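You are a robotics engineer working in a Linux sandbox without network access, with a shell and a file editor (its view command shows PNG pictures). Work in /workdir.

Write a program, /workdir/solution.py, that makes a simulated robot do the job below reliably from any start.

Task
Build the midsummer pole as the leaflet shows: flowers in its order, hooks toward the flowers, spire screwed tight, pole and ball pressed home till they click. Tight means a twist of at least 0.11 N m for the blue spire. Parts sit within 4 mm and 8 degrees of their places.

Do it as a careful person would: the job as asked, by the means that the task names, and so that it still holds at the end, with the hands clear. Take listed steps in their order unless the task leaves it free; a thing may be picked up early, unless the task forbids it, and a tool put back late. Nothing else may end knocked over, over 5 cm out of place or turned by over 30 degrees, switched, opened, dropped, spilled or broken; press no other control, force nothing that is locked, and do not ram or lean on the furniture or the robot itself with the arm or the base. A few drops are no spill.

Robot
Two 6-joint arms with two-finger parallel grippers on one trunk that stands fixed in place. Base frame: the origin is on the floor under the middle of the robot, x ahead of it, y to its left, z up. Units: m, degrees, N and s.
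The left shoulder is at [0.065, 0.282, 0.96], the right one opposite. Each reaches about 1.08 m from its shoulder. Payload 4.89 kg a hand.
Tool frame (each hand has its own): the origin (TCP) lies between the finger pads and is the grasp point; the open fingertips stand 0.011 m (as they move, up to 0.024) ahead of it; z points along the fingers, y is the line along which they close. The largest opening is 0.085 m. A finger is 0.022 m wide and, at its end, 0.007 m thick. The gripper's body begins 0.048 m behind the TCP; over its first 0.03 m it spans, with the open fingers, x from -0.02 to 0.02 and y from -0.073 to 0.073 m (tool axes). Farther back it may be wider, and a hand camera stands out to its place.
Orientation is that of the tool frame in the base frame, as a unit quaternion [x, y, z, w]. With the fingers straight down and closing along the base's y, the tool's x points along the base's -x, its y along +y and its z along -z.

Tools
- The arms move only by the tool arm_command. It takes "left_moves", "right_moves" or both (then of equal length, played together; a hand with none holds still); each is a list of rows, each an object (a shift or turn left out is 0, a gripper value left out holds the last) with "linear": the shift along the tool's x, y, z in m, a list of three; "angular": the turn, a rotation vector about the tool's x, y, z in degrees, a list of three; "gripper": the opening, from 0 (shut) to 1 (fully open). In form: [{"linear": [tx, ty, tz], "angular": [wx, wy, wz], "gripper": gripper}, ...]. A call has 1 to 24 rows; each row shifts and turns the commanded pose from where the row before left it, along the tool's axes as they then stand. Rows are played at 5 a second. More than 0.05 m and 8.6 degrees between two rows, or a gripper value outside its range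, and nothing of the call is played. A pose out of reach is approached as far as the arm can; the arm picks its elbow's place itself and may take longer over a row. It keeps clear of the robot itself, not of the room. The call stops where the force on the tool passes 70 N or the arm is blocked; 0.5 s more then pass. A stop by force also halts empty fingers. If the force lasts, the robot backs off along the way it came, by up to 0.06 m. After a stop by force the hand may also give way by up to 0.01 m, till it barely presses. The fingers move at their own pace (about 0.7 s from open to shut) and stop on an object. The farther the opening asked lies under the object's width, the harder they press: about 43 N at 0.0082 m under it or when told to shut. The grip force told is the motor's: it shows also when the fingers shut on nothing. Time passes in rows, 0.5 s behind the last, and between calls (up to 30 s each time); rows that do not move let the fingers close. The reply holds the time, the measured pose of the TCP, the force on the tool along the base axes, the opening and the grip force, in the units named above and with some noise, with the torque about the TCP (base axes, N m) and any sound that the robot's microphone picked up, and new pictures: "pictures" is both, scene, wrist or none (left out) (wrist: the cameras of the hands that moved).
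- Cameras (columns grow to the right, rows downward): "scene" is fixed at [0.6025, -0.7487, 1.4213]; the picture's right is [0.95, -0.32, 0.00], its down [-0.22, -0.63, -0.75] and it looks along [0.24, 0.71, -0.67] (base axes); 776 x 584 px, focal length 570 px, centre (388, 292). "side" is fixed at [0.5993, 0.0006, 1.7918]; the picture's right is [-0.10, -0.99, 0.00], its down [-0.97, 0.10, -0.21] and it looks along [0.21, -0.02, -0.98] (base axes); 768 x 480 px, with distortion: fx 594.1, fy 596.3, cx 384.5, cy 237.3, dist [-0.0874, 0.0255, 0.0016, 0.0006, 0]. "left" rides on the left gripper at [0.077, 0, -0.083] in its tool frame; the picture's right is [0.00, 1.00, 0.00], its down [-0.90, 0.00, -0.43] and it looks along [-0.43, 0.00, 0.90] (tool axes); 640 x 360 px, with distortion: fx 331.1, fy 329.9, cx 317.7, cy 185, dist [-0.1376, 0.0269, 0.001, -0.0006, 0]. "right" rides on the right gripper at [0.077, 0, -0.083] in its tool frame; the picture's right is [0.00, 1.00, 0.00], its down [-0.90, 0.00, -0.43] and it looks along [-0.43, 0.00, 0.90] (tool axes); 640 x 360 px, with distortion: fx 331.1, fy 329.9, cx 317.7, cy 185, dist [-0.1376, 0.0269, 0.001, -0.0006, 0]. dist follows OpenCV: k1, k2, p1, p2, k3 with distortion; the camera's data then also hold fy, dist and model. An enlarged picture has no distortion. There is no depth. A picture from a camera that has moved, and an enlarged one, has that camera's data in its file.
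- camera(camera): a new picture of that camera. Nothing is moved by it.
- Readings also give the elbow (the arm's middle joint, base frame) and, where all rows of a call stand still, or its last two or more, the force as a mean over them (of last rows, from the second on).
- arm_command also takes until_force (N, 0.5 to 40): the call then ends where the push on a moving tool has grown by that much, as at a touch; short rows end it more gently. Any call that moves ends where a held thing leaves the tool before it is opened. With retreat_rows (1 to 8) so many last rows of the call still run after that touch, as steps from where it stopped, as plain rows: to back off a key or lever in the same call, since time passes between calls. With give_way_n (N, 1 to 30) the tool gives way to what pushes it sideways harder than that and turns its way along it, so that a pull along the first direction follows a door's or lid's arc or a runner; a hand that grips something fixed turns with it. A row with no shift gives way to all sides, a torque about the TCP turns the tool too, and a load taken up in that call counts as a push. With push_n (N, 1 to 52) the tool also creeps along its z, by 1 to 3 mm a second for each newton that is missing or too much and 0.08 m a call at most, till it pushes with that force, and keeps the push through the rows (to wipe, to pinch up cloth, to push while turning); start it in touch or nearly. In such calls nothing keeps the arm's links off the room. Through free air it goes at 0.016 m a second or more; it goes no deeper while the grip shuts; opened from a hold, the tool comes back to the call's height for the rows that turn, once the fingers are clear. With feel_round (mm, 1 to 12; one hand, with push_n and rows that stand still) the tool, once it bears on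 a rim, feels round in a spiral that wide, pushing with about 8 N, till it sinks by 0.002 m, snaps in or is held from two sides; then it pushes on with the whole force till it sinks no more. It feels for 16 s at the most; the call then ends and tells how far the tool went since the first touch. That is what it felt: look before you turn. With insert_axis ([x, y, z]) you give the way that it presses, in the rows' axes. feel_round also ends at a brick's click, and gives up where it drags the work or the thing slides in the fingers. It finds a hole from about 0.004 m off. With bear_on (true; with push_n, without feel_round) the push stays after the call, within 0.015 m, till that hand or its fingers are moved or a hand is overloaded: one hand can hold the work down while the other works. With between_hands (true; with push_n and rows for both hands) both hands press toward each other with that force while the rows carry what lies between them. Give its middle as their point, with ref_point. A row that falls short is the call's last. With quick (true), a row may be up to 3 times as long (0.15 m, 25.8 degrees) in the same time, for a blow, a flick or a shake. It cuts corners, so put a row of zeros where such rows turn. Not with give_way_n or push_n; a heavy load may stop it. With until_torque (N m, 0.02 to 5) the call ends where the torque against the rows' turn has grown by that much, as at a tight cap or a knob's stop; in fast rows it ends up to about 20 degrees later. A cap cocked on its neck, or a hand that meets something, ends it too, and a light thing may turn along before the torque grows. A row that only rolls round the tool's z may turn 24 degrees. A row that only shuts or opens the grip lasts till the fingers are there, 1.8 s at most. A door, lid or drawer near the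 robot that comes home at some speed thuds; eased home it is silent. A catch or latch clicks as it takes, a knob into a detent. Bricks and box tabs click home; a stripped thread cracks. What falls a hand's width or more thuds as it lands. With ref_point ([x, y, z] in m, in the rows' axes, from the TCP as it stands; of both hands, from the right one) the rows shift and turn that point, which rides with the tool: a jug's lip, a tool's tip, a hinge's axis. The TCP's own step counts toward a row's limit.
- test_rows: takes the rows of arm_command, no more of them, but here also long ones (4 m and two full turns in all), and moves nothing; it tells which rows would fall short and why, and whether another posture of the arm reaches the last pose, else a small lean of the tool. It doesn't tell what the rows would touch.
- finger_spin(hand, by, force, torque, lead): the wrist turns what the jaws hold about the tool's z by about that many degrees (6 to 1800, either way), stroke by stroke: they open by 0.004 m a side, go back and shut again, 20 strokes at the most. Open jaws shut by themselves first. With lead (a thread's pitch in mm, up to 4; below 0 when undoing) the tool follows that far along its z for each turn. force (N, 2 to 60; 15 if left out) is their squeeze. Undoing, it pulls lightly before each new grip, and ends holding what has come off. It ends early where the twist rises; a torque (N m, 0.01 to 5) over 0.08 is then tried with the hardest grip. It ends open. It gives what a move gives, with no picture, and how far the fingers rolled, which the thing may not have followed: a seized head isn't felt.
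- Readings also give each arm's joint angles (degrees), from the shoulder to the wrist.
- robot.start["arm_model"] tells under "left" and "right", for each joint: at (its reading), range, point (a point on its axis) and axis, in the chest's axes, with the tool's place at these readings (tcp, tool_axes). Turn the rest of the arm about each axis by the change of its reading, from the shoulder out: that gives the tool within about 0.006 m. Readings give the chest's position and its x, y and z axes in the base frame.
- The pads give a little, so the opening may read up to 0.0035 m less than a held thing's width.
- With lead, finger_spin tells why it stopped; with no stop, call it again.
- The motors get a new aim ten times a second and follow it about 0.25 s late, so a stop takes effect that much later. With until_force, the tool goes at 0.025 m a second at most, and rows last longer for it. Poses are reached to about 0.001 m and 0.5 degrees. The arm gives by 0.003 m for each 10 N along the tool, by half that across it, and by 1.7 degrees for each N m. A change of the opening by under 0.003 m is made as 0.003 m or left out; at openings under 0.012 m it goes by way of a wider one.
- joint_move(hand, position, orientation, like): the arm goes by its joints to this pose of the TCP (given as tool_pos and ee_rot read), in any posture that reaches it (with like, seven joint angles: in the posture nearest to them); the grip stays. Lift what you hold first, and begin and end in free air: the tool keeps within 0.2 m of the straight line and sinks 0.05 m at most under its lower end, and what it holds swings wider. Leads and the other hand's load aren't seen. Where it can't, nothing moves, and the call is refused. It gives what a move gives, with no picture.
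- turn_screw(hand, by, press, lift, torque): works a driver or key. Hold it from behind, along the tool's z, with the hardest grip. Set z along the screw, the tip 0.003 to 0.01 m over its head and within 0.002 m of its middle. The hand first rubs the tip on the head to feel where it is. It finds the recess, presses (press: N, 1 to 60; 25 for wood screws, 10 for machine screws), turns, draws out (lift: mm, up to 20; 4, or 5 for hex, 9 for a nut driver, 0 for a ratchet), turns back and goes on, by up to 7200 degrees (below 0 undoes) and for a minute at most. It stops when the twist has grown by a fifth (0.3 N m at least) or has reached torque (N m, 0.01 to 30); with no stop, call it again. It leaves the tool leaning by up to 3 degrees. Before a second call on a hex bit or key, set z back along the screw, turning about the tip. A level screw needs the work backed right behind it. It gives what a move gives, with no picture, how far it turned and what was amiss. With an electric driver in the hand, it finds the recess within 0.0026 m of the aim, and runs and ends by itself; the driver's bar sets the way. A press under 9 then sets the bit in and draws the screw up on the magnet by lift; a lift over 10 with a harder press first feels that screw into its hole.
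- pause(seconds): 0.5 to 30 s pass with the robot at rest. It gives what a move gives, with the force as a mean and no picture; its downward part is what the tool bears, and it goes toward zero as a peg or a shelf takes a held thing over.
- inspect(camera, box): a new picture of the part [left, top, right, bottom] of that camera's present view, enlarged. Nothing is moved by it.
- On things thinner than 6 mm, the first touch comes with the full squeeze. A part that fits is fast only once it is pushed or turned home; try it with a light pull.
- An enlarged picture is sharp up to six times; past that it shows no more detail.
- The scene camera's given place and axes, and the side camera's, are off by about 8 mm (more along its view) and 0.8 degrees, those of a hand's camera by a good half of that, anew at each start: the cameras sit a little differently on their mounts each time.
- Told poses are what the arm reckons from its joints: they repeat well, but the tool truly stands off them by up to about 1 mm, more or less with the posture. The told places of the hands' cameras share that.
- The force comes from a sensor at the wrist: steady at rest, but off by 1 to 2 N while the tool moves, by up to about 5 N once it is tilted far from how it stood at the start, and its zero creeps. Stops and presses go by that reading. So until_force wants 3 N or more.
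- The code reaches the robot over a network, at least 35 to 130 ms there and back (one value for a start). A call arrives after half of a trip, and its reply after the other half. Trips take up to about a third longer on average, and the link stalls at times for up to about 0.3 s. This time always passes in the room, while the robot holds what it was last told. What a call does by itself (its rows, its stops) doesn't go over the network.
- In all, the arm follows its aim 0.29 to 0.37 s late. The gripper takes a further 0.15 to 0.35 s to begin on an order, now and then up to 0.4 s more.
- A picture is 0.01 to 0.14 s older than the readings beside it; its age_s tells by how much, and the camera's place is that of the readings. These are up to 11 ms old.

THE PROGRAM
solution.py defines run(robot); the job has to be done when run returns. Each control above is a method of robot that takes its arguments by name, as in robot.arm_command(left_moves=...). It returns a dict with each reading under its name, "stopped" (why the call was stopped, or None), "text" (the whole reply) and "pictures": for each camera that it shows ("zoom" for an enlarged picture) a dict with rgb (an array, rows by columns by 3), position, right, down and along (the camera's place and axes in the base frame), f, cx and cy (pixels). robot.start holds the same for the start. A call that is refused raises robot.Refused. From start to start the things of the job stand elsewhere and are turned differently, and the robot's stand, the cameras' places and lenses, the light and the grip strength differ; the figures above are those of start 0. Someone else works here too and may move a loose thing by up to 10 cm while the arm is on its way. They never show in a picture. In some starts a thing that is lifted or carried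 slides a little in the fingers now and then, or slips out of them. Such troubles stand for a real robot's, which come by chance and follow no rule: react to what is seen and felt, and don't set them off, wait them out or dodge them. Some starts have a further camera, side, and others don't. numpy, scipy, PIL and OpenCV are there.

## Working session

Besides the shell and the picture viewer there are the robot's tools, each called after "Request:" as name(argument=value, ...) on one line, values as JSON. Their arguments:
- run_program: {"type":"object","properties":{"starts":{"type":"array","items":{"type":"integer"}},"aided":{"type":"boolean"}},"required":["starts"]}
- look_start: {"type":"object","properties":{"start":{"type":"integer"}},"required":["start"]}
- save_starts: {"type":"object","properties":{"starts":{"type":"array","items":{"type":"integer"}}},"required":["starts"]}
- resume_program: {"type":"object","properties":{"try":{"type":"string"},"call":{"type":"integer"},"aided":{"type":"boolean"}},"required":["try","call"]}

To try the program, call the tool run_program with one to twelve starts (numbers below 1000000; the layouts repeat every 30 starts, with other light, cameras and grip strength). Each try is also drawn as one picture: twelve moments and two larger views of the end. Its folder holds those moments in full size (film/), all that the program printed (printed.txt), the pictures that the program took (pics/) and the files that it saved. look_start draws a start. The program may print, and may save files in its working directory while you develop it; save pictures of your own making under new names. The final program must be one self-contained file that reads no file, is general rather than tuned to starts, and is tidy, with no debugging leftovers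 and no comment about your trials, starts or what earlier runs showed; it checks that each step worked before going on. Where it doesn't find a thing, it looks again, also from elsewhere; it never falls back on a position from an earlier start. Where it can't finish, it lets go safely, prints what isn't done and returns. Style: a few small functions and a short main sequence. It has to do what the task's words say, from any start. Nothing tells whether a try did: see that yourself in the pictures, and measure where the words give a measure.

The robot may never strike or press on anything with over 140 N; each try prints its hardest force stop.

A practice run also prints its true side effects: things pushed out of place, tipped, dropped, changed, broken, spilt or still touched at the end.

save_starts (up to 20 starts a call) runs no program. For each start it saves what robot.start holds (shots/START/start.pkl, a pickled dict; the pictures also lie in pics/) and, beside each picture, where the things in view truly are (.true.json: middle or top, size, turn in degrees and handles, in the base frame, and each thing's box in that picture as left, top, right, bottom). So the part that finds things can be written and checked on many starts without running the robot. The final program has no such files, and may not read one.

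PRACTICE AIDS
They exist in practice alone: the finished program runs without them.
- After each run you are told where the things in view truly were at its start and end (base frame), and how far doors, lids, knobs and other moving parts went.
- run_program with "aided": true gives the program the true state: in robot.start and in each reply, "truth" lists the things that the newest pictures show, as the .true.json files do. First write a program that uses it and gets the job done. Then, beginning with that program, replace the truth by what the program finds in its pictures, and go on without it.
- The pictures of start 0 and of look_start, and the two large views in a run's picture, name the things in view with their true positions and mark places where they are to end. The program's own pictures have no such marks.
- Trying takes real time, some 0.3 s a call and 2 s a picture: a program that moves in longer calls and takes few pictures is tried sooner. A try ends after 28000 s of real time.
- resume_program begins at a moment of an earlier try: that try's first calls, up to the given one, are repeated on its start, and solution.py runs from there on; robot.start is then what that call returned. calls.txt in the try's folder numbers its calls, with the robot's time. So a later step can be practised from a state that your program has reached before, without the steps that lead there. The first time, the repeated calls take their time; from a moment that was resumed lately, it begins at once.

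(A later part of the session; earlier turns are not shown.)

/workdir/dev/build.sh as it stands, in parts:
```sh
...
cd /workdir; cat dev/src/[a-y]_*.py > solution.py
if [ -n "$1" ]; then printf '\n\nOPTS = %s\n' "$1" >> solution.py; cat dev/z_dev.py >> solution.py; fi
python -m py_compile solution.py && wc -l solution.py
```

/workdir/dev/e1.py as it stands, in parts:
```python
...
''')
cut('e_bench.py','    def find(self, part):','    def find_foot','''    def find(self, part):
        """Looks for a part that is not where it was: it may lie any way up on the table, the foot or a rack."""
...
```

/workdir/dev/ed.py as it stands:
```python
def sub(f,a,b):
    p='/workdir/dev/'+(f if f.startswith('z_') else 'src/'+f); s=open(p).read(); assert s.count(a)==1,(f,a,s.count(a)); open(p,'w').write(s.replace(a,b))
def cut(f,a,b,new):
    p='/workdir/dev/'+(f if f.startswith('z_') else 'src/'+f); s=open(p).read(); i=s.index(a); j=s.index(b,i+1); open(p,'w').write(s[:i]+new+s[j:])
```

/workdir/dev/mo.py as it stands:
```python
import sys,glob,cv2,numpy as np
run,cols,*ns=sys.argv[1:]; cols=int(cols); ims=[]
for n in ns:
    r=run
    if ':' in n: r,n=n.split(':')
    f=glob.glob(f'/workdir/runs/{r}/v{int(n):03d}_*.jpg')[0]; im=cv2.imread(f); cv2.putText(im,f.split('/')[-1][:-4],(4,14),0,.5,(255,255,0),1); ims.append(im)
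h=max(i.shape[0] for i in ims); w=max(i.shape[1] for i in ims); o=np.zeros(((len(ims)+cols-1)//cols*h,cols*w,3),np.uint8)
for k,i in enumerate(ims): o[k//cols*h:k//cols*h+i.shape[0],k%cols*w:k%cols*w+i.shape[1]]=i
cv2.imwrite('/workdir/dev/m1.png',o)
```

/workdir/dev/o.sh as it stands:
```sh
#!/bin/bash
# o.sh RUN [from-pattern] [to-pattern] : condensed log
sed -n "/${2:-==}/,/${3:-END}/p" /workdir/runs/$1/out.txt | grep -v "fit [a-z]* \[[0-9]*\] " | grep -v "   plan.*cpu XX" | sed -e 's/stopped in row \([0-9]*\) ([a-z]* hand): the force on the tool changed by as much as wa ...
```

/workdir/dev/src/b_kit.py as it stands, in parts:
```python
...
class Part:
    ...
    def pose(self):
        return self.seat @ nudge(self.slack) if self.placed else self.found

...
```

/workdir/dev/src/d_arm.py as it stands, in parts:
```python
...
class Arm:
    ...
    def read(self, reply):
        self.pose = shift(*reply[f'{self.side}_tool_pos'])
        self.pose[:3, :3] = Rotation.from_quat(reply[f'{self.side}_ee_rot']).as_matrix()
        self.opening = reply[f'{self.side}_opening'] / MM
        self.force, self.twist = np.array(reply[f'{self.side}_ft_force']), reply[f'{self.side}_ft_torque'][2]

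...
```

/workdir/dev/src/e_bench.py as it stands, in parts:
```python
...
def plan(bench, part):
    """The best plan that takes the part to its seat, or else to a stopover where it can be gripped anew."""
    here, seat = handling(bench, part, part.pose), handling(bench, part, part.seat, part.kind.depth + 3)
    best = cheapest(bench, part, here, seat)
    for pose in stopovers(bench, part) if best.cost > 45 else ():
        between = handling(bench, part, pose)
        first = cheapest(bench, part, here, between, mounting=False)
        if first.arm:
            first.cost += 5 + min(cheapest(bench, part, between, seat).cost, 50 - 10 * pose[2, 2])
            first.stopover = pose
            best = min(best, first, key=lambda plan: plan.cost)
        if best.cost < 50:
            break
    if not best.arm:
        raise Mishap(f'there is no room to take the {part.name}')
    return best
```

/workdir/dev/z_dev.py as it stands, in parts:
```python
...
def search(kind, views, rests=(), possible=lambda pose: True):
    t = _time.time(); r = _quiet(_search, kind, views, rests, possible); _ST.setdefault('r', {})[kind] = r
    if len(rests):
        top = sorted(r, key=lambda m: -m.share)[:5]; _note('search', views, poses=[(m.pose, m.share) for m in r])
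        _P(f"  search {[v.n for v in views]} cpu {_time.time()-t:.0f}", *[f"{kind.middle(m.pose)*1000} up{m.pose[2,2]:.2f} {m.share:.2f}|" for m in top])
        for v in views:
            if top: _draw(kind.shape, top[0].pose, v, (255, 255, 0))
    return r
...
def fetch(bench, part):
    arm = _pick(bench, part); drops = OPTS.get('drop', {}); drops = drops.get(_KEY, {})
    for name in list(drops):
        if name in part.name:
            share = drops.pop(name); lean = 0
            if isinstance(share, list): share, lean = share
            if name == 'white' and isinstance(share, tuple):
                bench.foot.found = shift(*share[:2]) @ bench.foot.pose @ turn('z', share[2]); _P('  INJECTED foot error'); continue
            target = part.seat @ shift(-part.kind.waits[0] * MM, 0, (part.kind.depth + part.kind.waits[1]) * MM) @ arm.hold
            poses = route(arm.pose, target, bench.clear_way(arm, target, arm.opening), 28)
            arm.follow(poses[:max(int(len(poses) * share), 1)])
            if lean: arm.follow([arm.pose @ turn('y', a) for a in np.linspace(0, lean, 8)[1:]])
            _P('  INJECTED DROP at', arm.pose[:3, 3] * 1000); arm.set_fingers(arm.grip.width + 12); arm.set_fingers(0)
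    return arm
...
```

```bash
cd /workdir; python - <<'E'
import sys; sys.path.insert(0,'dev')
from ed import *
sub('e_bench.py',"50 - 10 * pose[2, 2])","75 - 5 * pose[2, 2])")
sub('z_dev.py',"np.linspace(0, lean, 8)[1:]","np.linspace(0, lean, 13)[1:]")
E
F='grep -v stock\|travel<look\|travel<app\|set_fing\|let_go\|reg\|lower\|watch'; dev/o.sh 030_start35 '== white' 'not found' | $F | cut -c1-200; dev/o.sh 030_start38 '== left birch' 'not found' | $F | cut -c1-200;  dev/o.sh 030_start38 '== long bar' '== sleeve' | $F | cut -c1-200; dev/o.sh 030_start40 '== purple' '== orange' | $F | cut -c1-200;  dev/o.sh 030_start40 '== sleeve' 'missed' | $F | cut -c1-200
```

```text
 plan left c3 w26/40 3/30 > -11/30 cpu 0.2
 rest [28] [-0.3 0.2 0. ] [ 0. -0. -0.4] 0.56 [63]
 plan left c3 w26/40 2/30 > -11/30 cpu 0.3
 29 t=70.7 l grasp<fetch n=3 p=[833. 183.8 861.6] F=[-0.2 0. 0. ] T=[-0.01, -0.03, 0.04] o=40.3
 30 t=74.0 l grasp<fetch n=3 p=[862. 184.9 810.3] F=[-0.5 -0.1 0.5] T=[0.0, -0.05, 0.04] o=40.3
 32 t=77.0 l withdraw<fetch n=4 p=[862. 185. 855.4] F=[-0.4 -0.1 -0.4] T=[0.02, -0.1, 0.04] o=26.0
 33 t=78.1 l fetch<mount n=2 p=[861.5 161.6 885.2] F=[-0.1 0.4 0. ] T=[-0.05, -0.04, 0.01] o=26.0
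 INJECTED DROP at [861.5 161.6 885.2]
 36 t=82.9 l travel<align n=7 p=[859. 67.6 850.2] F=[-0.6 0.4 -0.2] T=[-0.07, -0.13, 0.02] o=0.0
 plan left c4 w26/40 -11/30 > -11/30 cpu 0.1
 rest [40] [0. 0. 0.] [-0. 0. 0.] 0.00 [0]
 search [42, 44, 46, 48, 50, 52] cpu 58 [ 726.1 -265.1 752.7] up0.17 0.27| [ 738.1 -336.9 752.7] up0.17 0.26| [782.3 374.8 752.7] up0.17 0.24| [ 738.3 -333.7 752.7] up0.17 0.24| [1080.6 -80.5 752.7] u
 search [54, 56, 58] cpu 2 [ 735.6 -290.1 752.7] up0.17 0.06| [ 741.5 -259. 745. ] up-1.00 0.06| [ 741.5 -259. 745. ] up-1.00 0.06| [ 741.5 -258.9 745. ] up-1.00 0.05| [ 741.5 -258.9 745. ] up-1.00 0.
 search [60, 62, 64] cpu 2 [ 739.3 -348.1 752.7] up0.17 0.15| [ 742.2 -354.1 752.7] up0.17 0.07| [ 747.7 -358.8 745. ] up-1.00 0.06| [ 747.7 -358.8 745. ] up-1.00 0.06| [ 747.6 -358.9 745. ] up-1.00 0
 search [66, 68, 70] cpu 2 [778.7 340.1 752.7] up0.17 0.06| [782.5 336.1 752.7] up0.17 0.05| [782.1 339. 752.7] up0.17 0.05| [808.4 359. 745. ] up-1.00 0.05| [808.4 359. 745. ] up-1.00 0.05|
 search [72, 74, 76, 78, 80, 82] cpu 62 [780. 326.3 752.7] up0.17 0.25| [781.7 337.9 752.7] up0.17 0.23| [ 737.8 -342.4 752.7] up0.17 0.22| [779.9 324. 752.7] up0.17 0.22| [777.2 310. 752.7] up0.17 0.
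 search [84, 86, 88] cpu 2 [772.7 295.4 752.7] up0.17 0.06| [774.8 294.2 752.7] up0.17 0.06| [773.5 291.8 752.7] up0.17 0.05| [768.9 288.5 752.7] up0.17 0.04| [775.1 292.4 752.7] up0.17 0.04|
 search [90, 92, 94] cpu 2 [ 739.1 -346.8 752.7] up0.17 0.15| [ 742.3 -354.6 752.7] up0.17 0.07| [ 746.9 -352.3 745. ] up-1.00 0.06| [ 747. -352. 745.] up-1.00 0.05| [ 747. -352. 745.] up-1.00 0.05|
== left birch after call 176 t=363.4
 plan right c2 w33/47 0/35 > 23/35 cpu 0.1
 rest [179] [-0.3 0.1 -0. ] [ 0. -0. -0.] 0.79 [115]
 plan right c2 w33/47 0/35 > 23/35 cpu 0.2
 180 t=372.8 r grasp<fetch n=3 p=[ 883.5 -258.7 871.1] F=[-0.8 1.6 0.3] T=[-0.2, -0.05, -0.1] o=47.2
 181 t=376.1 r grasp<fetch n=4 p=[ 918.7 -259.2 821.5] F=[-0.2 0.6 0.1] T=[-0.08, 0.0, 0.0] o=47.2
 183 t=379.8 r withdraw<fetch n=4 p=[ 918.7 -259.3 866.9] F=[-0.2 1.1 -0.3] T=[-0.14, -0.02, -0.07] o=33.6
 184 t=380.8 r fetch<mount n=1 p=[ 918.7 -255.9 874.8] F=[-0.5 0.2 -0.2] T=[-0.03, -0.05, -0.02] o=33.6
 INJECTED DROP at [ 918.7 -255.9 874.8]
 187 t=388.2 r travel<align n=18 p=[930.8 52.3 861.9] F=[-0.1 0.8 1. ] T=[-0.13, 0.05, -0.05] o=0.0
! mishap: the left birch is not in the hand
 plan left c5 w33/47 -22/35 > -22/35 cpu 0.2
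 rest [192] [0. 0. 0.] [-0. -0. 0.] 0.00 [0]
 find left birch
 search [194, 196, 198, 200, 202, 204] cpu 7 [ 924.7 -334.2 814. ] up1.00 0.69| [ 994.4 -261.3 757.4] up0.19 0.29| [ 996.1 -263.6 757.4] up0.19 0.28| [ 941.9 -337.2 781.4] up0.19 0.26| [819.6 35.3 814
 search [206, 208, 210] cpu 1 [ 925. -333.9 814. ] up1.00 0.70| [ 940.5 -335.4 781.4] up0.19 0.06| [ 937. -333.9 781.4] up0.19 0.04|
 found left birch [ 925.2 -333.9 813.5] axis [0.01, -0.0, 1.0]
 plan right c2 w33/47 -2/35 > 23/35 cpu 0.1
 rest [212] [ 0.3 -0.2 -0. ] [-0. 0. -0.] 0.76 [110]
 plan right c2 w33/47 -2/35 > 23/35 cpu 0.1
 213 t=450.4 r grasp<fetch n=3 p=[ 885.3 -332.7 871.1] F=[-1.1 1. 0.5] T=[-0.14, -0.06, -0.05] o=46.8
 214 t=453.8 r grasp<fetch n=3 p=[ 918.2 -334.2 821.1] F=[-0.5 0.6 0.1] T=[-0.08, -0.03, 0.0] o=46.8
 216 t=457.7 r withdraw<fetch n=4 p=[ 918.2 -334.1 866.6] F=[-0.5 0.4 -0.4] T=[-0.06, -0.06, -0.01] o=33.6
 217 t=462.9 r travel<align n=22 p=[930.6 53.2 861. ] F=[0.8 0.5 0.7] T=[-0.08, 0.17, 0.02] o=33.6
 measure vs seat [ 0.7 0.8 39.3] [-0.5 -0.4 -0. ] | vs guess [ 1.2 -0. 0.1] [-0.5 -0.5 0. ] held 0.50 [65 51]
 measure vs seat [ 0.3 0.3 -0.6] [0. 0.2 0. ] | vs guess [ 0.3 0.3 -0.6] [0. 0.2 0. ] free 0.70 [99 97]
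== right birch after call 226 t=476.6
 find right birch
 search [228, 230, 232, 234, 236, 238] cpu 4 [1001. -256.9 757.4] up0.19 0.26| [ 996.9 -258.7 757.4] up0.19 0.26| [ 807.3 -113.7 781.4] up0.19 0.25| [1117.8 176.3 757.4] up0.19 0.24| [ 973.3 -273.8 78
 search [240, 242, 244] cpu 1 [ 993.7 -259.4 757.4] up0.19 0.17| [ 994. -260. 757.4] up0.19 0.17| [ 993.9 -258. 757.4] up0.19 0.09| [ 993.2 -254.6 757.4] up0.19 0.07|
 search [246, 248, 250] cpu 1 [814.4 -84.1 781.4] up0.19 0.13| [816.8 -96. 781.4] up0.19 0.12| [ 810. -131. 781.4] up0.19 0.11| [ 806.4 -135.1 781.4] up0.19 0.10| [810.4 -98.2 781.4] up0.19 0.09|
 search [252, 254, 256] cpu 1 [1111.4 176.9 757.4] up0.19 0.11| [1111.4 176.9 757.4] up0.19 0.11| [1115.3 168.5 757.4] up0.19 0.09| [1115.3 168.5 757.4] up0.19 0.09|
 search [259, 261, 263, 265, 267, 269] cpu 11 [ 994.7 -260.9 757.4] up0.19 0.31| [1136.6 34.3 757.4] up0.19 0.27| [ 593. -551.8 757.4] up0.19 0.25| [ 594.6 -529.1 757.4] up0.19 0.25| [1123.2 187.2 757
 search [271, 273, 275] cpu 1 [ 994. -259.7 757.4] up0.19 0.20| [ 993.7 -259.1 757.4] up0.19 0.17| [ 993.5 -259.1 757.4] up0.19 0.09| [ 994.1 -254.5 757.4] up0.19 0.07|
 search [277, 279, 282] cpu 1 [1156.2 57.8 757.4] up0.19 0.16| [1141.4 34.1 757.4] up0.19 0.16| [1129. 31.7 757.4] up0.19 0.14| [1155.9 51. 757.4] up0.19 0.12| [1149.8 36.7 757.4] up0.19 0.10|
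 search [284, 286, 288] cpu 1
! mishap: the right birch is not found
== long bar after call 557 t=1289.7
 plan right c5 w22/36 102/45^ > 83/45^ cpu 0.0
 rest [560] [ 9.5 -6. 0. ] [-0. 0. 0.6] 0.34 [97]
 plan right c5 w22/36 102/45^ > 83/45^ cpu 0.0
 561 t=1297.8 r grasp<fetch n=3 p=[ 761.4 -414.7 807.9] F=[2.6 1.1 0.4] T=[-0.16, 0.26, 0.2] o=34.4
 562 t=1301.2 r grasp<fetch n=3 p=[ 752.9 -373.8 764.7] F=[3.6 0.7 0.8] T=[-0.14, 0.32, 0.28] o=34.4
! mishap: the fingers missed the long bar
 find long bar
 search [567, 569, 571, 574, 576, 578] cpu 15 [ 724.8 -247.1 747. ] up1.00 0.75| [ 724.8 -247.1 747. ] up1.00 0.75| [ 724.8 -247.1 747. ] up1.00 0.74| [ 724.8 -247.1 747. ] up1.00 0.74| [ 725. -247.6 
 search [580, 582, 584] cpu 3 [ 724.8 -247.2 747. ] up1.00 0.83| [ 724.8 -247.2 747. ] up1.00 0.83| [ 724.8 -247.2 747. ] up1.00 0.83| [ 724.8 -247.2 747. ] up1.00 0.83| [ 724.9 -247.4 747. ] up-1.00 
 found long bar [ 725.2 -247.2 746.1] axis [0.01, -0.0, 1.0]
 plan right c7 w22/36 103/45^ > 83/45^ cpu 0.0
 rest [586] [ 0.1 -0.5 0. ] [-0. -0. -0.] 0.90 [237]
 plan right c7 w22/36 102/45^ > 83/45^ cpu 0.0
 587 t=1367.9 r grasp<fetch n=3 p=[ 741.2 -319.9 806.9] F=[3.4 1.1 0.4] T=[-0.14, 0.33, 0.28] o=36.0
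 588 t=1371.2 r grasp<fetch n=4 p=[ 731.9 -278. 764.1] F=[3.8 1. 1.1] T=[-0.08, 0.32, 0.3] o=36.0
 590 t=1374.2 r withdraw<fetch n=4 p=[ 732.1 -277.7 809.4] F=[ 3.5 0.4 -0.4] T=[-0.02, 0.33, 0.23] o=22.0
 591 t=1378.8 r travel<align n=19 p=[ 866.4 -73. 1039. ] F=[2.6 0.4 0.2] T=[-0.12, 0.24, 0.19] o=22.0
 measure vs seat [-34.9 5.8 106. ] [-0.3 1. 0.6] | vs guess [1.1 1. 0.3] [-0.3 1.1 0.4] held 0.76 [131 192]
 measure vs seat [ 0.1 -0.6 -0.2] [ 0.1 1. -0.2] | vs guess [ 0.1 -0.6 -0.2] [ 0.1 1. -0.2] free 0.72 [149 230]
== sleeve after call 601 t=1395.1
 plan left c3 w26/40 -1/30 > -76/30 cpu 0.1
 rest [113] [1.2 0.4 0. ] [-0. -0. -0.3] 0.46 [48]
 plan left c3 w26/40 -1/30 > -76/30 cpu 0.1
 114 t=223.9 l grasp<fetch n=3 p=[841. 255. 862.6] F=[ 1.1 -0.4 -2.4] T=[0.05, -0.02, 0.03] o=39.9
 115 t=227.2 l grasp<fetch n=4 p=[872.6 254.9 809.3] F=[ 0.5 -0.7 -2.5] T=[0.07, -0.11, 0.06] o=39.9
 117 t=230.3 l withdraw<fetch n=4 p=[872.4 254.8 854.2] F=[ 1. -0.6 -3.5] T=[0.07, -0.13, 0.02] o=24.8
 118 t=231.9 l fetch<mount n=3 p=[870.2 235.4 910.8] F=[ 0.8 -0.5 -3.4] T=[0.02, -0.12, 0.02] o=24.8
 INJECTED DROP at [870.2 235.4 910.8]
 121 t=240.1 l travel<align n=22 p=[ 834.2 -137.6 850. ] F=[ 0.8 -2.3 1.5] T=[0.38, 0.12, 0.0] o=0.0
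 plan right c5 w26/40 59/30 > 59/30 cpu 0.6
 rest [126] [0. 0. 0.] [ 0. 0. -0.] 0.00 [0]
 search [128, 130, 132, 134, 136, 138] cpu 10 [882.9 236.7 798. ] up1.00 0.33| [898.9 240.1 769. ] up-1.00 0.17| [898.9 240.1 769. ] up-1.00 0.17| [898.2 290.2 776.7] up0.17 0.16| [898.9 240. 769. ] u
 search [140, 142, 144] cpu 4 [896. 235.9 769. ] up-1.00 0.15| [896. 235.9 769. ] up-1.00 0.15| [896.2 236.1 769. ] up-1.00 0.15| [896.2 236.1 769. ] up-1.00 0.15| [896.3 236.1 769. ] up-1.00 0.14|
 search [146, 148, 150, 152, 154, 156] cpu 15 [882.2 235. 798. ] up1.00 0.30| [902.9 274.7 776.7] up0.17 0.25| [901.3 274.2 776.7] up0.17 0.23| [905.7 281.7 769. ] up-1.00 0.20| [905.7 281.7 769. ] up
 search [158, 160, 162] cpu 3 [896.4 236.2 769. ] up-1.00 0.14| [896.4 236.2 769. ] up-1.00 0.14| [897.8 260.5 776.7] up0.17 0.13| [896.6 235.8 769. ] up-1.00 0.13| [896.6 235.8 769. ] up-1.00 0.13|
 search [164, 166, 168] cpu 3 [888.7 255.4 776.7] up0.17 0.12| [910.4 263.6 776.7] up0.17 0.10| [896.6 262.3 769. ] up-1.00 0.09| [896.6 262.3 769. ] up-1.00 0.09| [896.7 262.4 769. ] up-1.00 0.09|
 search [170, 172, 174, 176, 178, 180] cpu 14 [882.7 236.6 798. ] up1.00 0.32| [894.4 245.7 776.7] up0.17 0.24| [889.6 239.3 776.7] up0.17 0.23| [900.5 298.6 769. ] up-1.00 0.18| [900.5 298.6 769. ] u
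 search [182, 184, 186] cpu 2 [896.2 236. 769. ] up-1.00 0.15| [896.2 236. 769. ] up-1.00 0.15| [896.1 235.9 769. ] up-1.00 0.15| [896.1 235.9 769. ] up-1.00 0.15| [896.1 235.9 769. ] up-1.00 0.15|
 search [188, 190, 192, 194, 196, 198] cpu 15 [881.7 235.7 798. ] up1.00 0.33| [903.3 274.8 776.7] up0.17 0.26| [901.5 273.6 776.7] up0.17 0.22| [907.5 283.8 769. ] up-1.00 0.21| [907.5 283.8 769. ] u
 search [200, 202, 204] cpu 4 [896.2 236.1 769. ] up-1.00 0.16| [896.2 236.1 769. ] up-1.00 0.16| [896.4 236.5 769. ] up-1.00 0.14| [896.4 236.5 769. ] up-1.00 0.14| [883. 236.9 798. ] up1.00 0.14|
 plan left c4 w26/40 -3/30 > -76/30 cpu 0.1
 rest [206] [ 0.5 -0.2 0. ] [-0.1 -0.1 0. ] 0.50 [52]
 plan left c4 w26/40 -3/30 > -76/30 cpu 0.1
 207 t=498.3 l grasp<fetch n=3 p=[837.2 238.4 880.2] F=[ 1. -0.4 -2.6] T=[0.02, -0.06, 0.05] o=39.9
 208 t=501.6 l grasp<fetch n=4 p=[868.3 237. 827.7] F=[ 0.9 -0.5 -2.6] T=[0.04, -0.08, 0.06] o=39.9
 210 t=504.8 l withdraw<fetch n=4 p=[868.5 237.2 872.9] F=[ 1. 0. -3.3] T=[-0.02, -0.11, -0.01] o=25.2
 211 t=510.1 l travel<align n=22 p=[ 832.7 -136.2 849.7] F=[ 0.7 -2.9 1.9] T=[0.48, 0.13, 0.02] o=25.2
 measure vs seat [-1.5 2.5 40.4] [ 0.5 0.6 -0.6] | vs guess [-0.1 1.7 0.8] [ 0.6 0.9 -0.5] held 0.70 [84 58]
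 measure vs seat [ 0.3 -0.4 0.5] [-0. -0.3 0.5] | vs guess [ 0.3 -0.4 0.5] [-0. -0.3 0.5] free 0.57 [60 65]
== sleeve after call 308 t=692.3
 plan right c1 w23/37 -15/35 > 14/35 cpu 0.1
 rest [310] [-0.7 0.4 -0. ] [ 0. -0. -0.] 0.86 [84]
 plan right c1 w23/37 -15/35 > 14/35 cpu 0.1
 311 t=699.8 r grasp<fetch n=3 p=[ 787.9 -389.7 835.9] F=[-0.8 -1.9 0.3] T=[0.24, -0.08, 0.22] o=36.7
 312 t=703.1 r grasp<fetch n=4 p=[ 820.8 -397.9 786.1] F=[-1.4 -1.5 -0.3] T=[0.17, -0.19, 0.2] o=36.7
! mishap: the fingers missed the sleeve
```

```bash
cd /workdir; python dev/mo.py 030_start35 3 42 46 030_start38:240 030_start38:242 030_start38:244 030_start38:560 030_start40:140 030_start40:142 030_start40:310; grep -A3 "^  31[2-4] " runs/030_start40/out.txt | head -12 | cut -c1-170; grep -B4 -A4 "stopped on its way" runs/030_start38/out.txt | cut -c1-220
```

```text
  312 t=703.1 r grasp<fetch n=4 p=[ 820.8 -397.9  786.1] F=[-1.4 -1.5 -0.3] T=[0.17, -0.19, 0.2] o=36.7
  313 t=704.7 r set_fingers<grasp n=1 p=[ 820.8 -398.   786.1] F=[-1.1 -1.8 -0.1] T=[0.21, -0.15, 0.21] o=0.0
  314 t=706.2 r set_fingers<let_go n=1 p=[ 820.8 -398.   786.1] F=[-0.9 -1.9 -0.4] T=[0.23, -0.14, 0.21] o=32.8
  315 t=707.7 r let_go<grasp n=4 p=[ 787.6 -389.2  835.6] F=[-1.6 -2.   0. ] T=[0.24, -0.2, 0.19] o=32.8
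! mishap: the fingers missed the sleeve
  find sleeve
  607 t=1408.2 r set_fingers<grasp n=1 p=[ 824.1 -433.5  785.9] F=[-0.5  0.9  0.3] T=[-0.1, 0.02, -0.02] o=22.0
  608 t=1409.7 r withdraw<fetch n=4 p=[ 824.  -433.4  830.4] F=[ 0.   1.3 -1. ] T=[-0.15, -0.04, -0.08] o=22.0
  609 t=1413.2 l travel<align n=14 p=[ 580.2  360.4 1061. ] F=[ 1.2 -1.1  0.7] T=[0.17, 0.17, 0.03] o=46.8
  610 t=1416.0 r travel<align n=24 p=[ 852.6 -292.   988.9] F=[0.8 1.2 0. ] T=[-0.18, 0.12, -0.07] o=0.0 heard: thud stopped in row 11 (right hand): the held thing left the tool
! mishap: the right arm was stopped on its way
  611 t=1417.5 r set_fingers<let_go n=1 p=[ 852.6 -291.5  989. ] F=[ 0.7  1.  -0.4] T=[-0.15, 0.05, -0.06] o=32.8
  612 t=1419.1 r let_go<install n=4 p=[ 817.9 -287.5 1037.7] F=[0.6 1.2 0.1] T=[-0.12, 0.1, -0.09] o=32.8
  find sleeve
  613 t=1421.2 l travel<look n=7 p=[ 733.8  335.2 1048.4] F=[ 0.9 -0.5  0.2] T=[0.02, 0.13, -0.01] o=46.8
```

View /workdir/dev/m1.png

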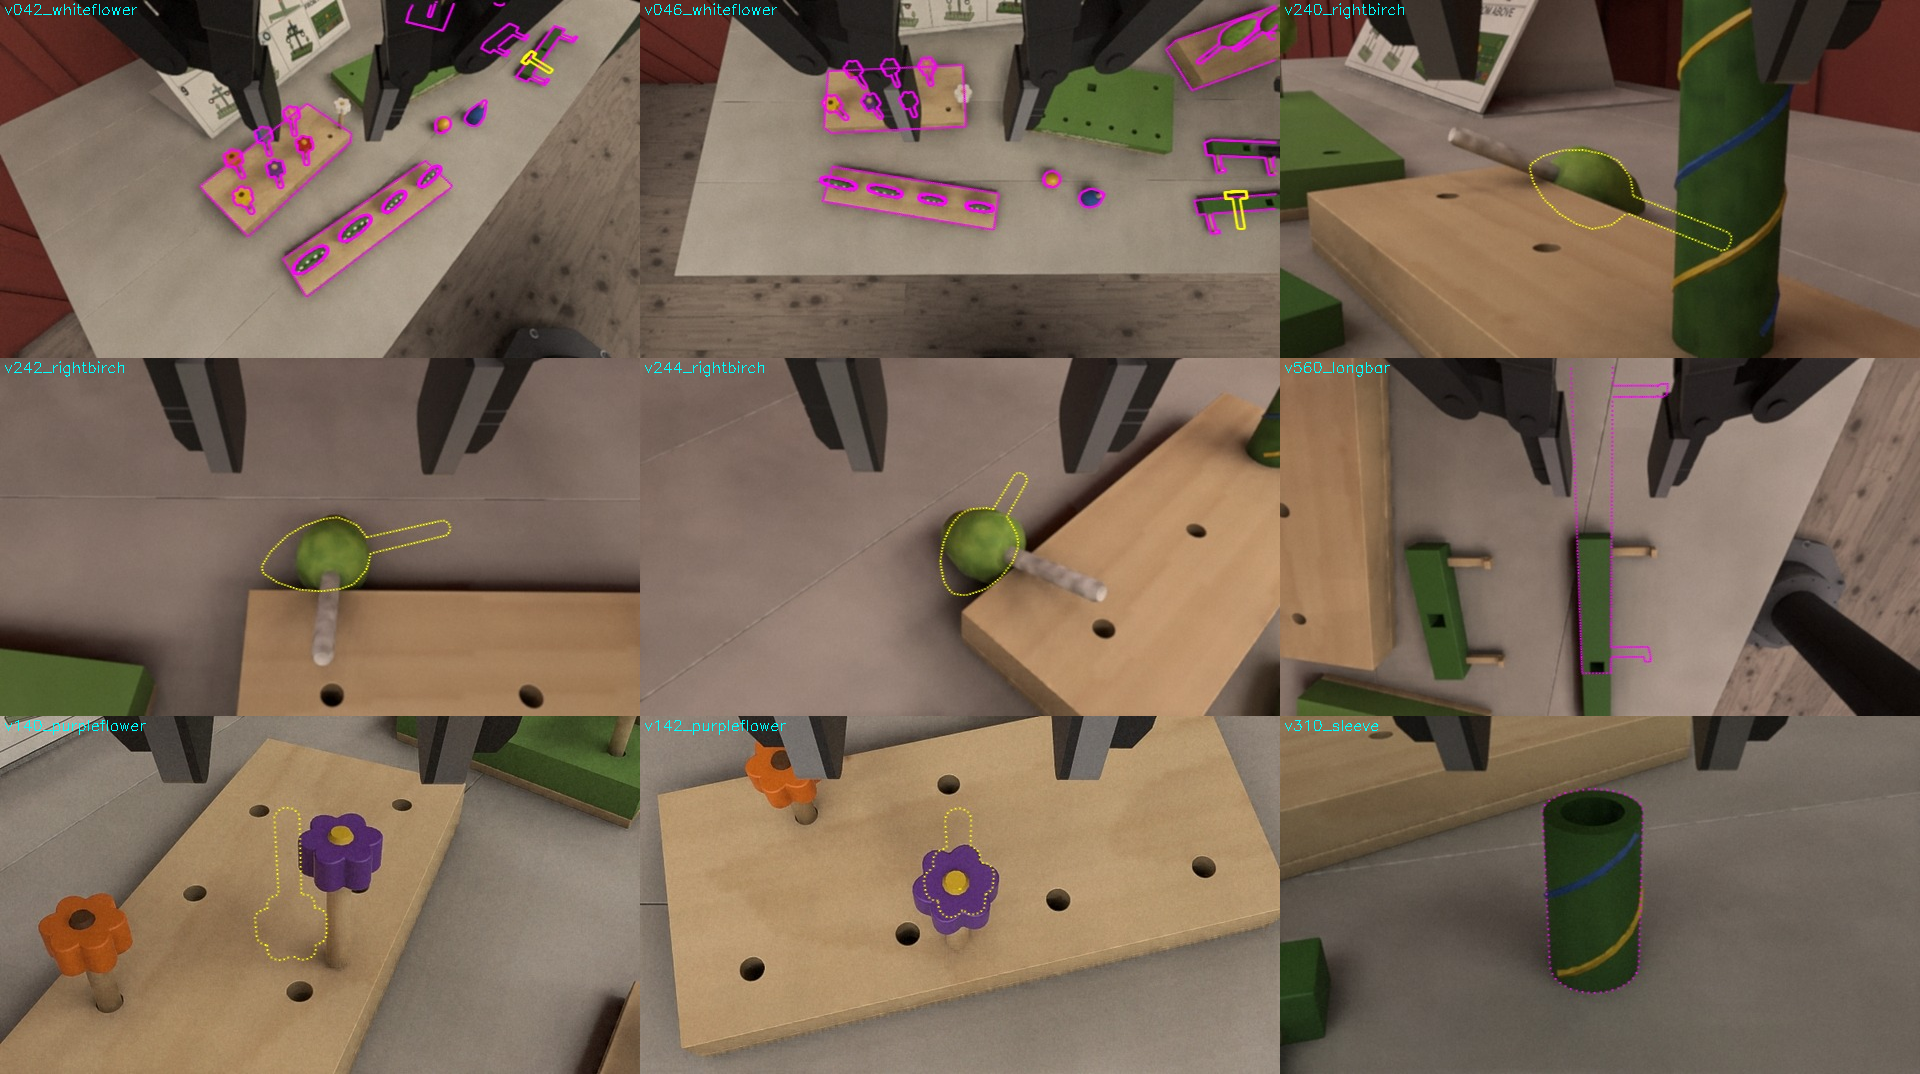

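```bash
cd /workdir; cat > dev/stats.py <<'E'
import sys,glob,re,collections,numpy as np
S=collections.defaultdict(list)
for pat in sys.argv[1:]:
  for f in glob.glob(f'/workdir/runs/{pat}_start*/out.txt'):
    L=open(f).read().split('\n'); part=''
    for i,l in enumerate(L):
        if l.startswith('== '): part=l[3:].split(' after')[0]; part='white' if 'white' in part else part.split()[-1]
        m=re.match(r'\s+rest \[.*?\] .*\] (\d\.\d\d) \[',l)
        if m and 'plan' in L[i+1] and 'grasp<' in L[i+2]: S['pick '+part].append((float(m[1]),f.split('/')[-2]))
        m=re.search(r'(held|free) (\d\.\d\d)',l)
        if m: S[m[1]+' '+part].append((float(m[2]),f.split('/')[-2]))
        m=re.match(r'\s+reg \[.*?\] .*\] (\d\.\d\d) \[',l)
        if m: S['reg '+part].append((float(m[1]),f.split('/')[-2]))
for k in sorted(S):
    v=sorted(S[k]); print(k,len(v),'med %.2f'%v[len(v)//2][0],'low',[x[0] for x in v[:5]],v[0][1])
E
python dev/stats.py 026 027 028 029 030
```

```text
free bar 80 med 0.72 low [0.54, 0.56, 0.56, 0.58, 0.58] 026_start8
free birch 70 med 0.69 low [0.6, 0.62, 0.63, 0.63, 0.64] 029_start37
free flower 206 med 0.57 low [0.49, 0.49, 0.5, 0.5, 0.5] 026_start3
free sleeve 39 med 0.55 low [0.46, 0.48, 0.49, 0.49, 0.5] 029_start44
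free spire 12 med 0.85 low [0.77, 0.78, 0.81, 0.81, 0.82] 026_start17
free white 34 med 0.62 low [0.51, 0.55, 0.56, 0.57, 0.58] 026_start15
free wreath 99 med 0.71 low [0.54, 0.55, 0.56, 0.61, 0.62] 026_start3
held ball 25 med 0.55 low [0.42, 0.44, 0.44, 0.45, 0.45] 027_start1
held bar 80 med 0.75 low [0.6, 0.6, 0.63, 0.66, 0.67] 026_start10
held birch 72 med 0.59 low [0.35, 0.42, 0.44, 0.45, 0.47] 029_start39
held flower 206 med 0.73 low [0.62, 0.64, 0.64, 0.64, 0.64] 026_start15
held pole 43 med 0.78 low [0.64, 0.68, 0.69, 0.71, 0.72] 030_start37
held sleeve 40 med 0.63 low [0.52, 0.52, 0.55, 0.56, 0.57] 026_start8
held spire 39 med 0.63 low [0.49, 0.51, 0.53, 0.54, 0.56] 029_start39
held white 35 med 0.70 low [0.54, 0.58, 0.6, 0.61, 0.62] 027_start0
held wreath 117 med 0.75 low [0.64, 0.65, 0.66, 0.66, 0.67] 027_start9
pick ball 15 med 0.84 low [0.77, 0.79, 0.83, 0.83, 0.84] 030_start37
pick bar 72 med 0.86 low [0.34, 0.54, 0.68, 0.71, 0.75] 030_start38
pick birch 46 med 0.74 low [0.31, 0.64, 0.7, 0.71, 0.72] 029_start39
pick flower 141 med 0.52 low [0.42, 0.45, 0.45, 0.46, 0.46] 029_start41
pick pole 28 med 0.80 low [0.76, 0.76, 0.77, 0.77, 0.77] 027_start1
pick sleeve 34 med 0.85 low [0.55, 0.78, 0.8, 0.82, 0.83] 027_start0
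pick spire 28 med 0.79 low [0.7, 0.71, 0.72, 0.73, 0.75] 027_start4
pick white 28 med 0.50 low [0.36, 0.39, 0.4, 0.43, 0.43] 029_start33
pick wreath 57 med 0.87 low [0.71, 0.79, 0.82, 0.84, 0.85] 027_start11
reg ball 18 med 0.79 low [0.09, 0.09, 0.09, 0.1, 0.1] 027_start11
reg bar 113 med 0.58 low [0.17, 0.38, 0.41, 0.41, 0.42] 028_start7
reg birch 87 med 0.69 low [0.44, 0.45, 0.57, 0.57, 0.57] 030_start35
reg flower 266 med 0.72 low [0.56, 0.59, 0.61, 0.61, 0.61] 030_start37
reg pole 31 med 0.66 low [0.48, 0.5, 0.52, 0.54, 0.55] 030_start47
reg sleeve 55 med 0.71 low [0.48, 0.52, 0.57, 0.58, 0.58] 028_start7
reg spire 27 med 0.77 low [0.53, 0.56, 0.56, 0.6, 0.6] 030_start37
reg white 45 med 0.92 low [0.88, 0.89, 0.89, 0.9, 0.9] 030_start37
reg wreath 116 med 0.63 low [0.21, 0.22, 0.22, 0.22, 0.24] 027_start11
```

```bash
cd /workdir; F='grep -v stock\|travel<look\|set_fing\|let_go\|reg\|watch'; dev/o.sh 029_start39 '== right birch' '== pole' | $F | cut -c1-170;  grep -h "rest \[" runs/0{26,29,30}_*/out.txt | python -c "
import sys,re,numpy as np
d=[]
for l in sys.stdin:
    m=re.match(r'\s+rest \[(\d+)\] \[(.*?)\] .*\] (\d\.\d\d) ',l)
    if m and float(m[3])>.3: d.append((round(np.linalg.norm([float(x) for x in m[2].split()]),1),float(m[3])))
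print(len(d),sorted(d)[-25:])"
```

```text
== right birch after call 186 t=376.3
 plan right c2 w33/47 0/35 > 10/35 cpu 0.1
 187 t=380.3 r travel<approach n=13 p=[ 909. -323.8 870. ] F=[-1.5 0.2 -0.5] T=[-0.03, -0.22, -0.01] o=46.7
 rest [188] [7.3 0. 0. ] [-0. -0. -0.] 0.31 [41]
 plan right c2 w33/47 -15/35 > 10/35 cpu 0.1
 189 t=382.3 r grasp<fetch n=5 p=[ 918.8 -312.9 871.8] F=[-1.3 -0.5 -1.3] T=[0.01, -0.27, 0.07] o=46.7
 190 t=385.9 r grasp<fetch n=4 p=[ 951.6 -321.2 821.2] F=[-1.6 -0.3 -0.9] T=[0.01, -0.29, 0.08] o=46.7
 192 t=389.4 r withdraw<fetch n=4 p=[ 951.5 -321.4 866.5] F=[-1.3 -0.2 -1.6] T=[-0.01, -0.28, 0.05] o=32.8
 193 t=392.4 r travel<align n=11 p=[ 881. -161.9 861.3] F=[-1.4 0. 0. ] T=[-0.02, -0.16, -0.02] o=32.8
 measure vs seat [ 5.4 -0.2 48.5] [ 1.8 -10.9 0.3] | vs guess [4.4 0.4 9. ] [ 2. -10.7 0. ] held 0.35 [21 44]
 197 t=396.8 r travel<align n=4 p=[ 887.8 -159.7 853.2] F=[-1.1 0. -0.1] T=[-0.02, -0.14, 0.01] o=32.8
 measure vs seat [ 0.9 -2.2 41.6] [-1.7 -3.7 0.2] | vs guess [ 1.6 -2.5 2.2] [-1.9 -3.7 0. ] held 0.44 [33 52]
 200 t=399.1 r lower<mount n=3 p=[ 891.3 -159.3 832.9] F=[-0.9 -0.3 0.3] T=[0.02, -0.09, 0.01] o=32.8
 201 t=403.3 r lower<mount n=17 p=[ 891.6 -159.9 811.3] F=[-0.7 -0.1 1.9] T=[0.0, -0.08, 0.0] o=32.8
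 measure vs seat [ 0.3 -0.7 -0.4] [-0.1 0.1 0. ] | vs guess [ 0.3 -0.7 -0.4] [-0.1 0.1 0. ] free 0.66 [89 78]
== pole after call 205 t=406.1
721 [(np.float64(11.8), 0.61), (np.float64(11.9), 0.97), (np.float64(12.0), 0.5), (np.float64(12.0), 0.52), (np.float64(12.3), 0.42), (np.float64(12.4), 0.33), (np.float64(12.6), 0.66), (np.float64(12.7), 0.44), (np.float64(13.3), 0.88), (np.float64(14.0), 0.34), (np.float64(14.0), 0.38), (np.float64(14.1), 0.78), (np.float64(14.2), 0.77), (np.float64(15.2), 0.31), (np.float64(15.2), 0.43), (np.float64(15.3), 0.31), (np.float64(15.3), 0.42), (np.float64(15.3), 0.55), (np.float64(16.5), 0.5), (np.float64(16.5), 0.97), (np.float64(16.6), 0.47), (np.float64(16.6), 0.93), (np.float64(16.9), 0.4), (np.float64(18.6), 0.36), (np.float64(19.5), 0.38)]
```

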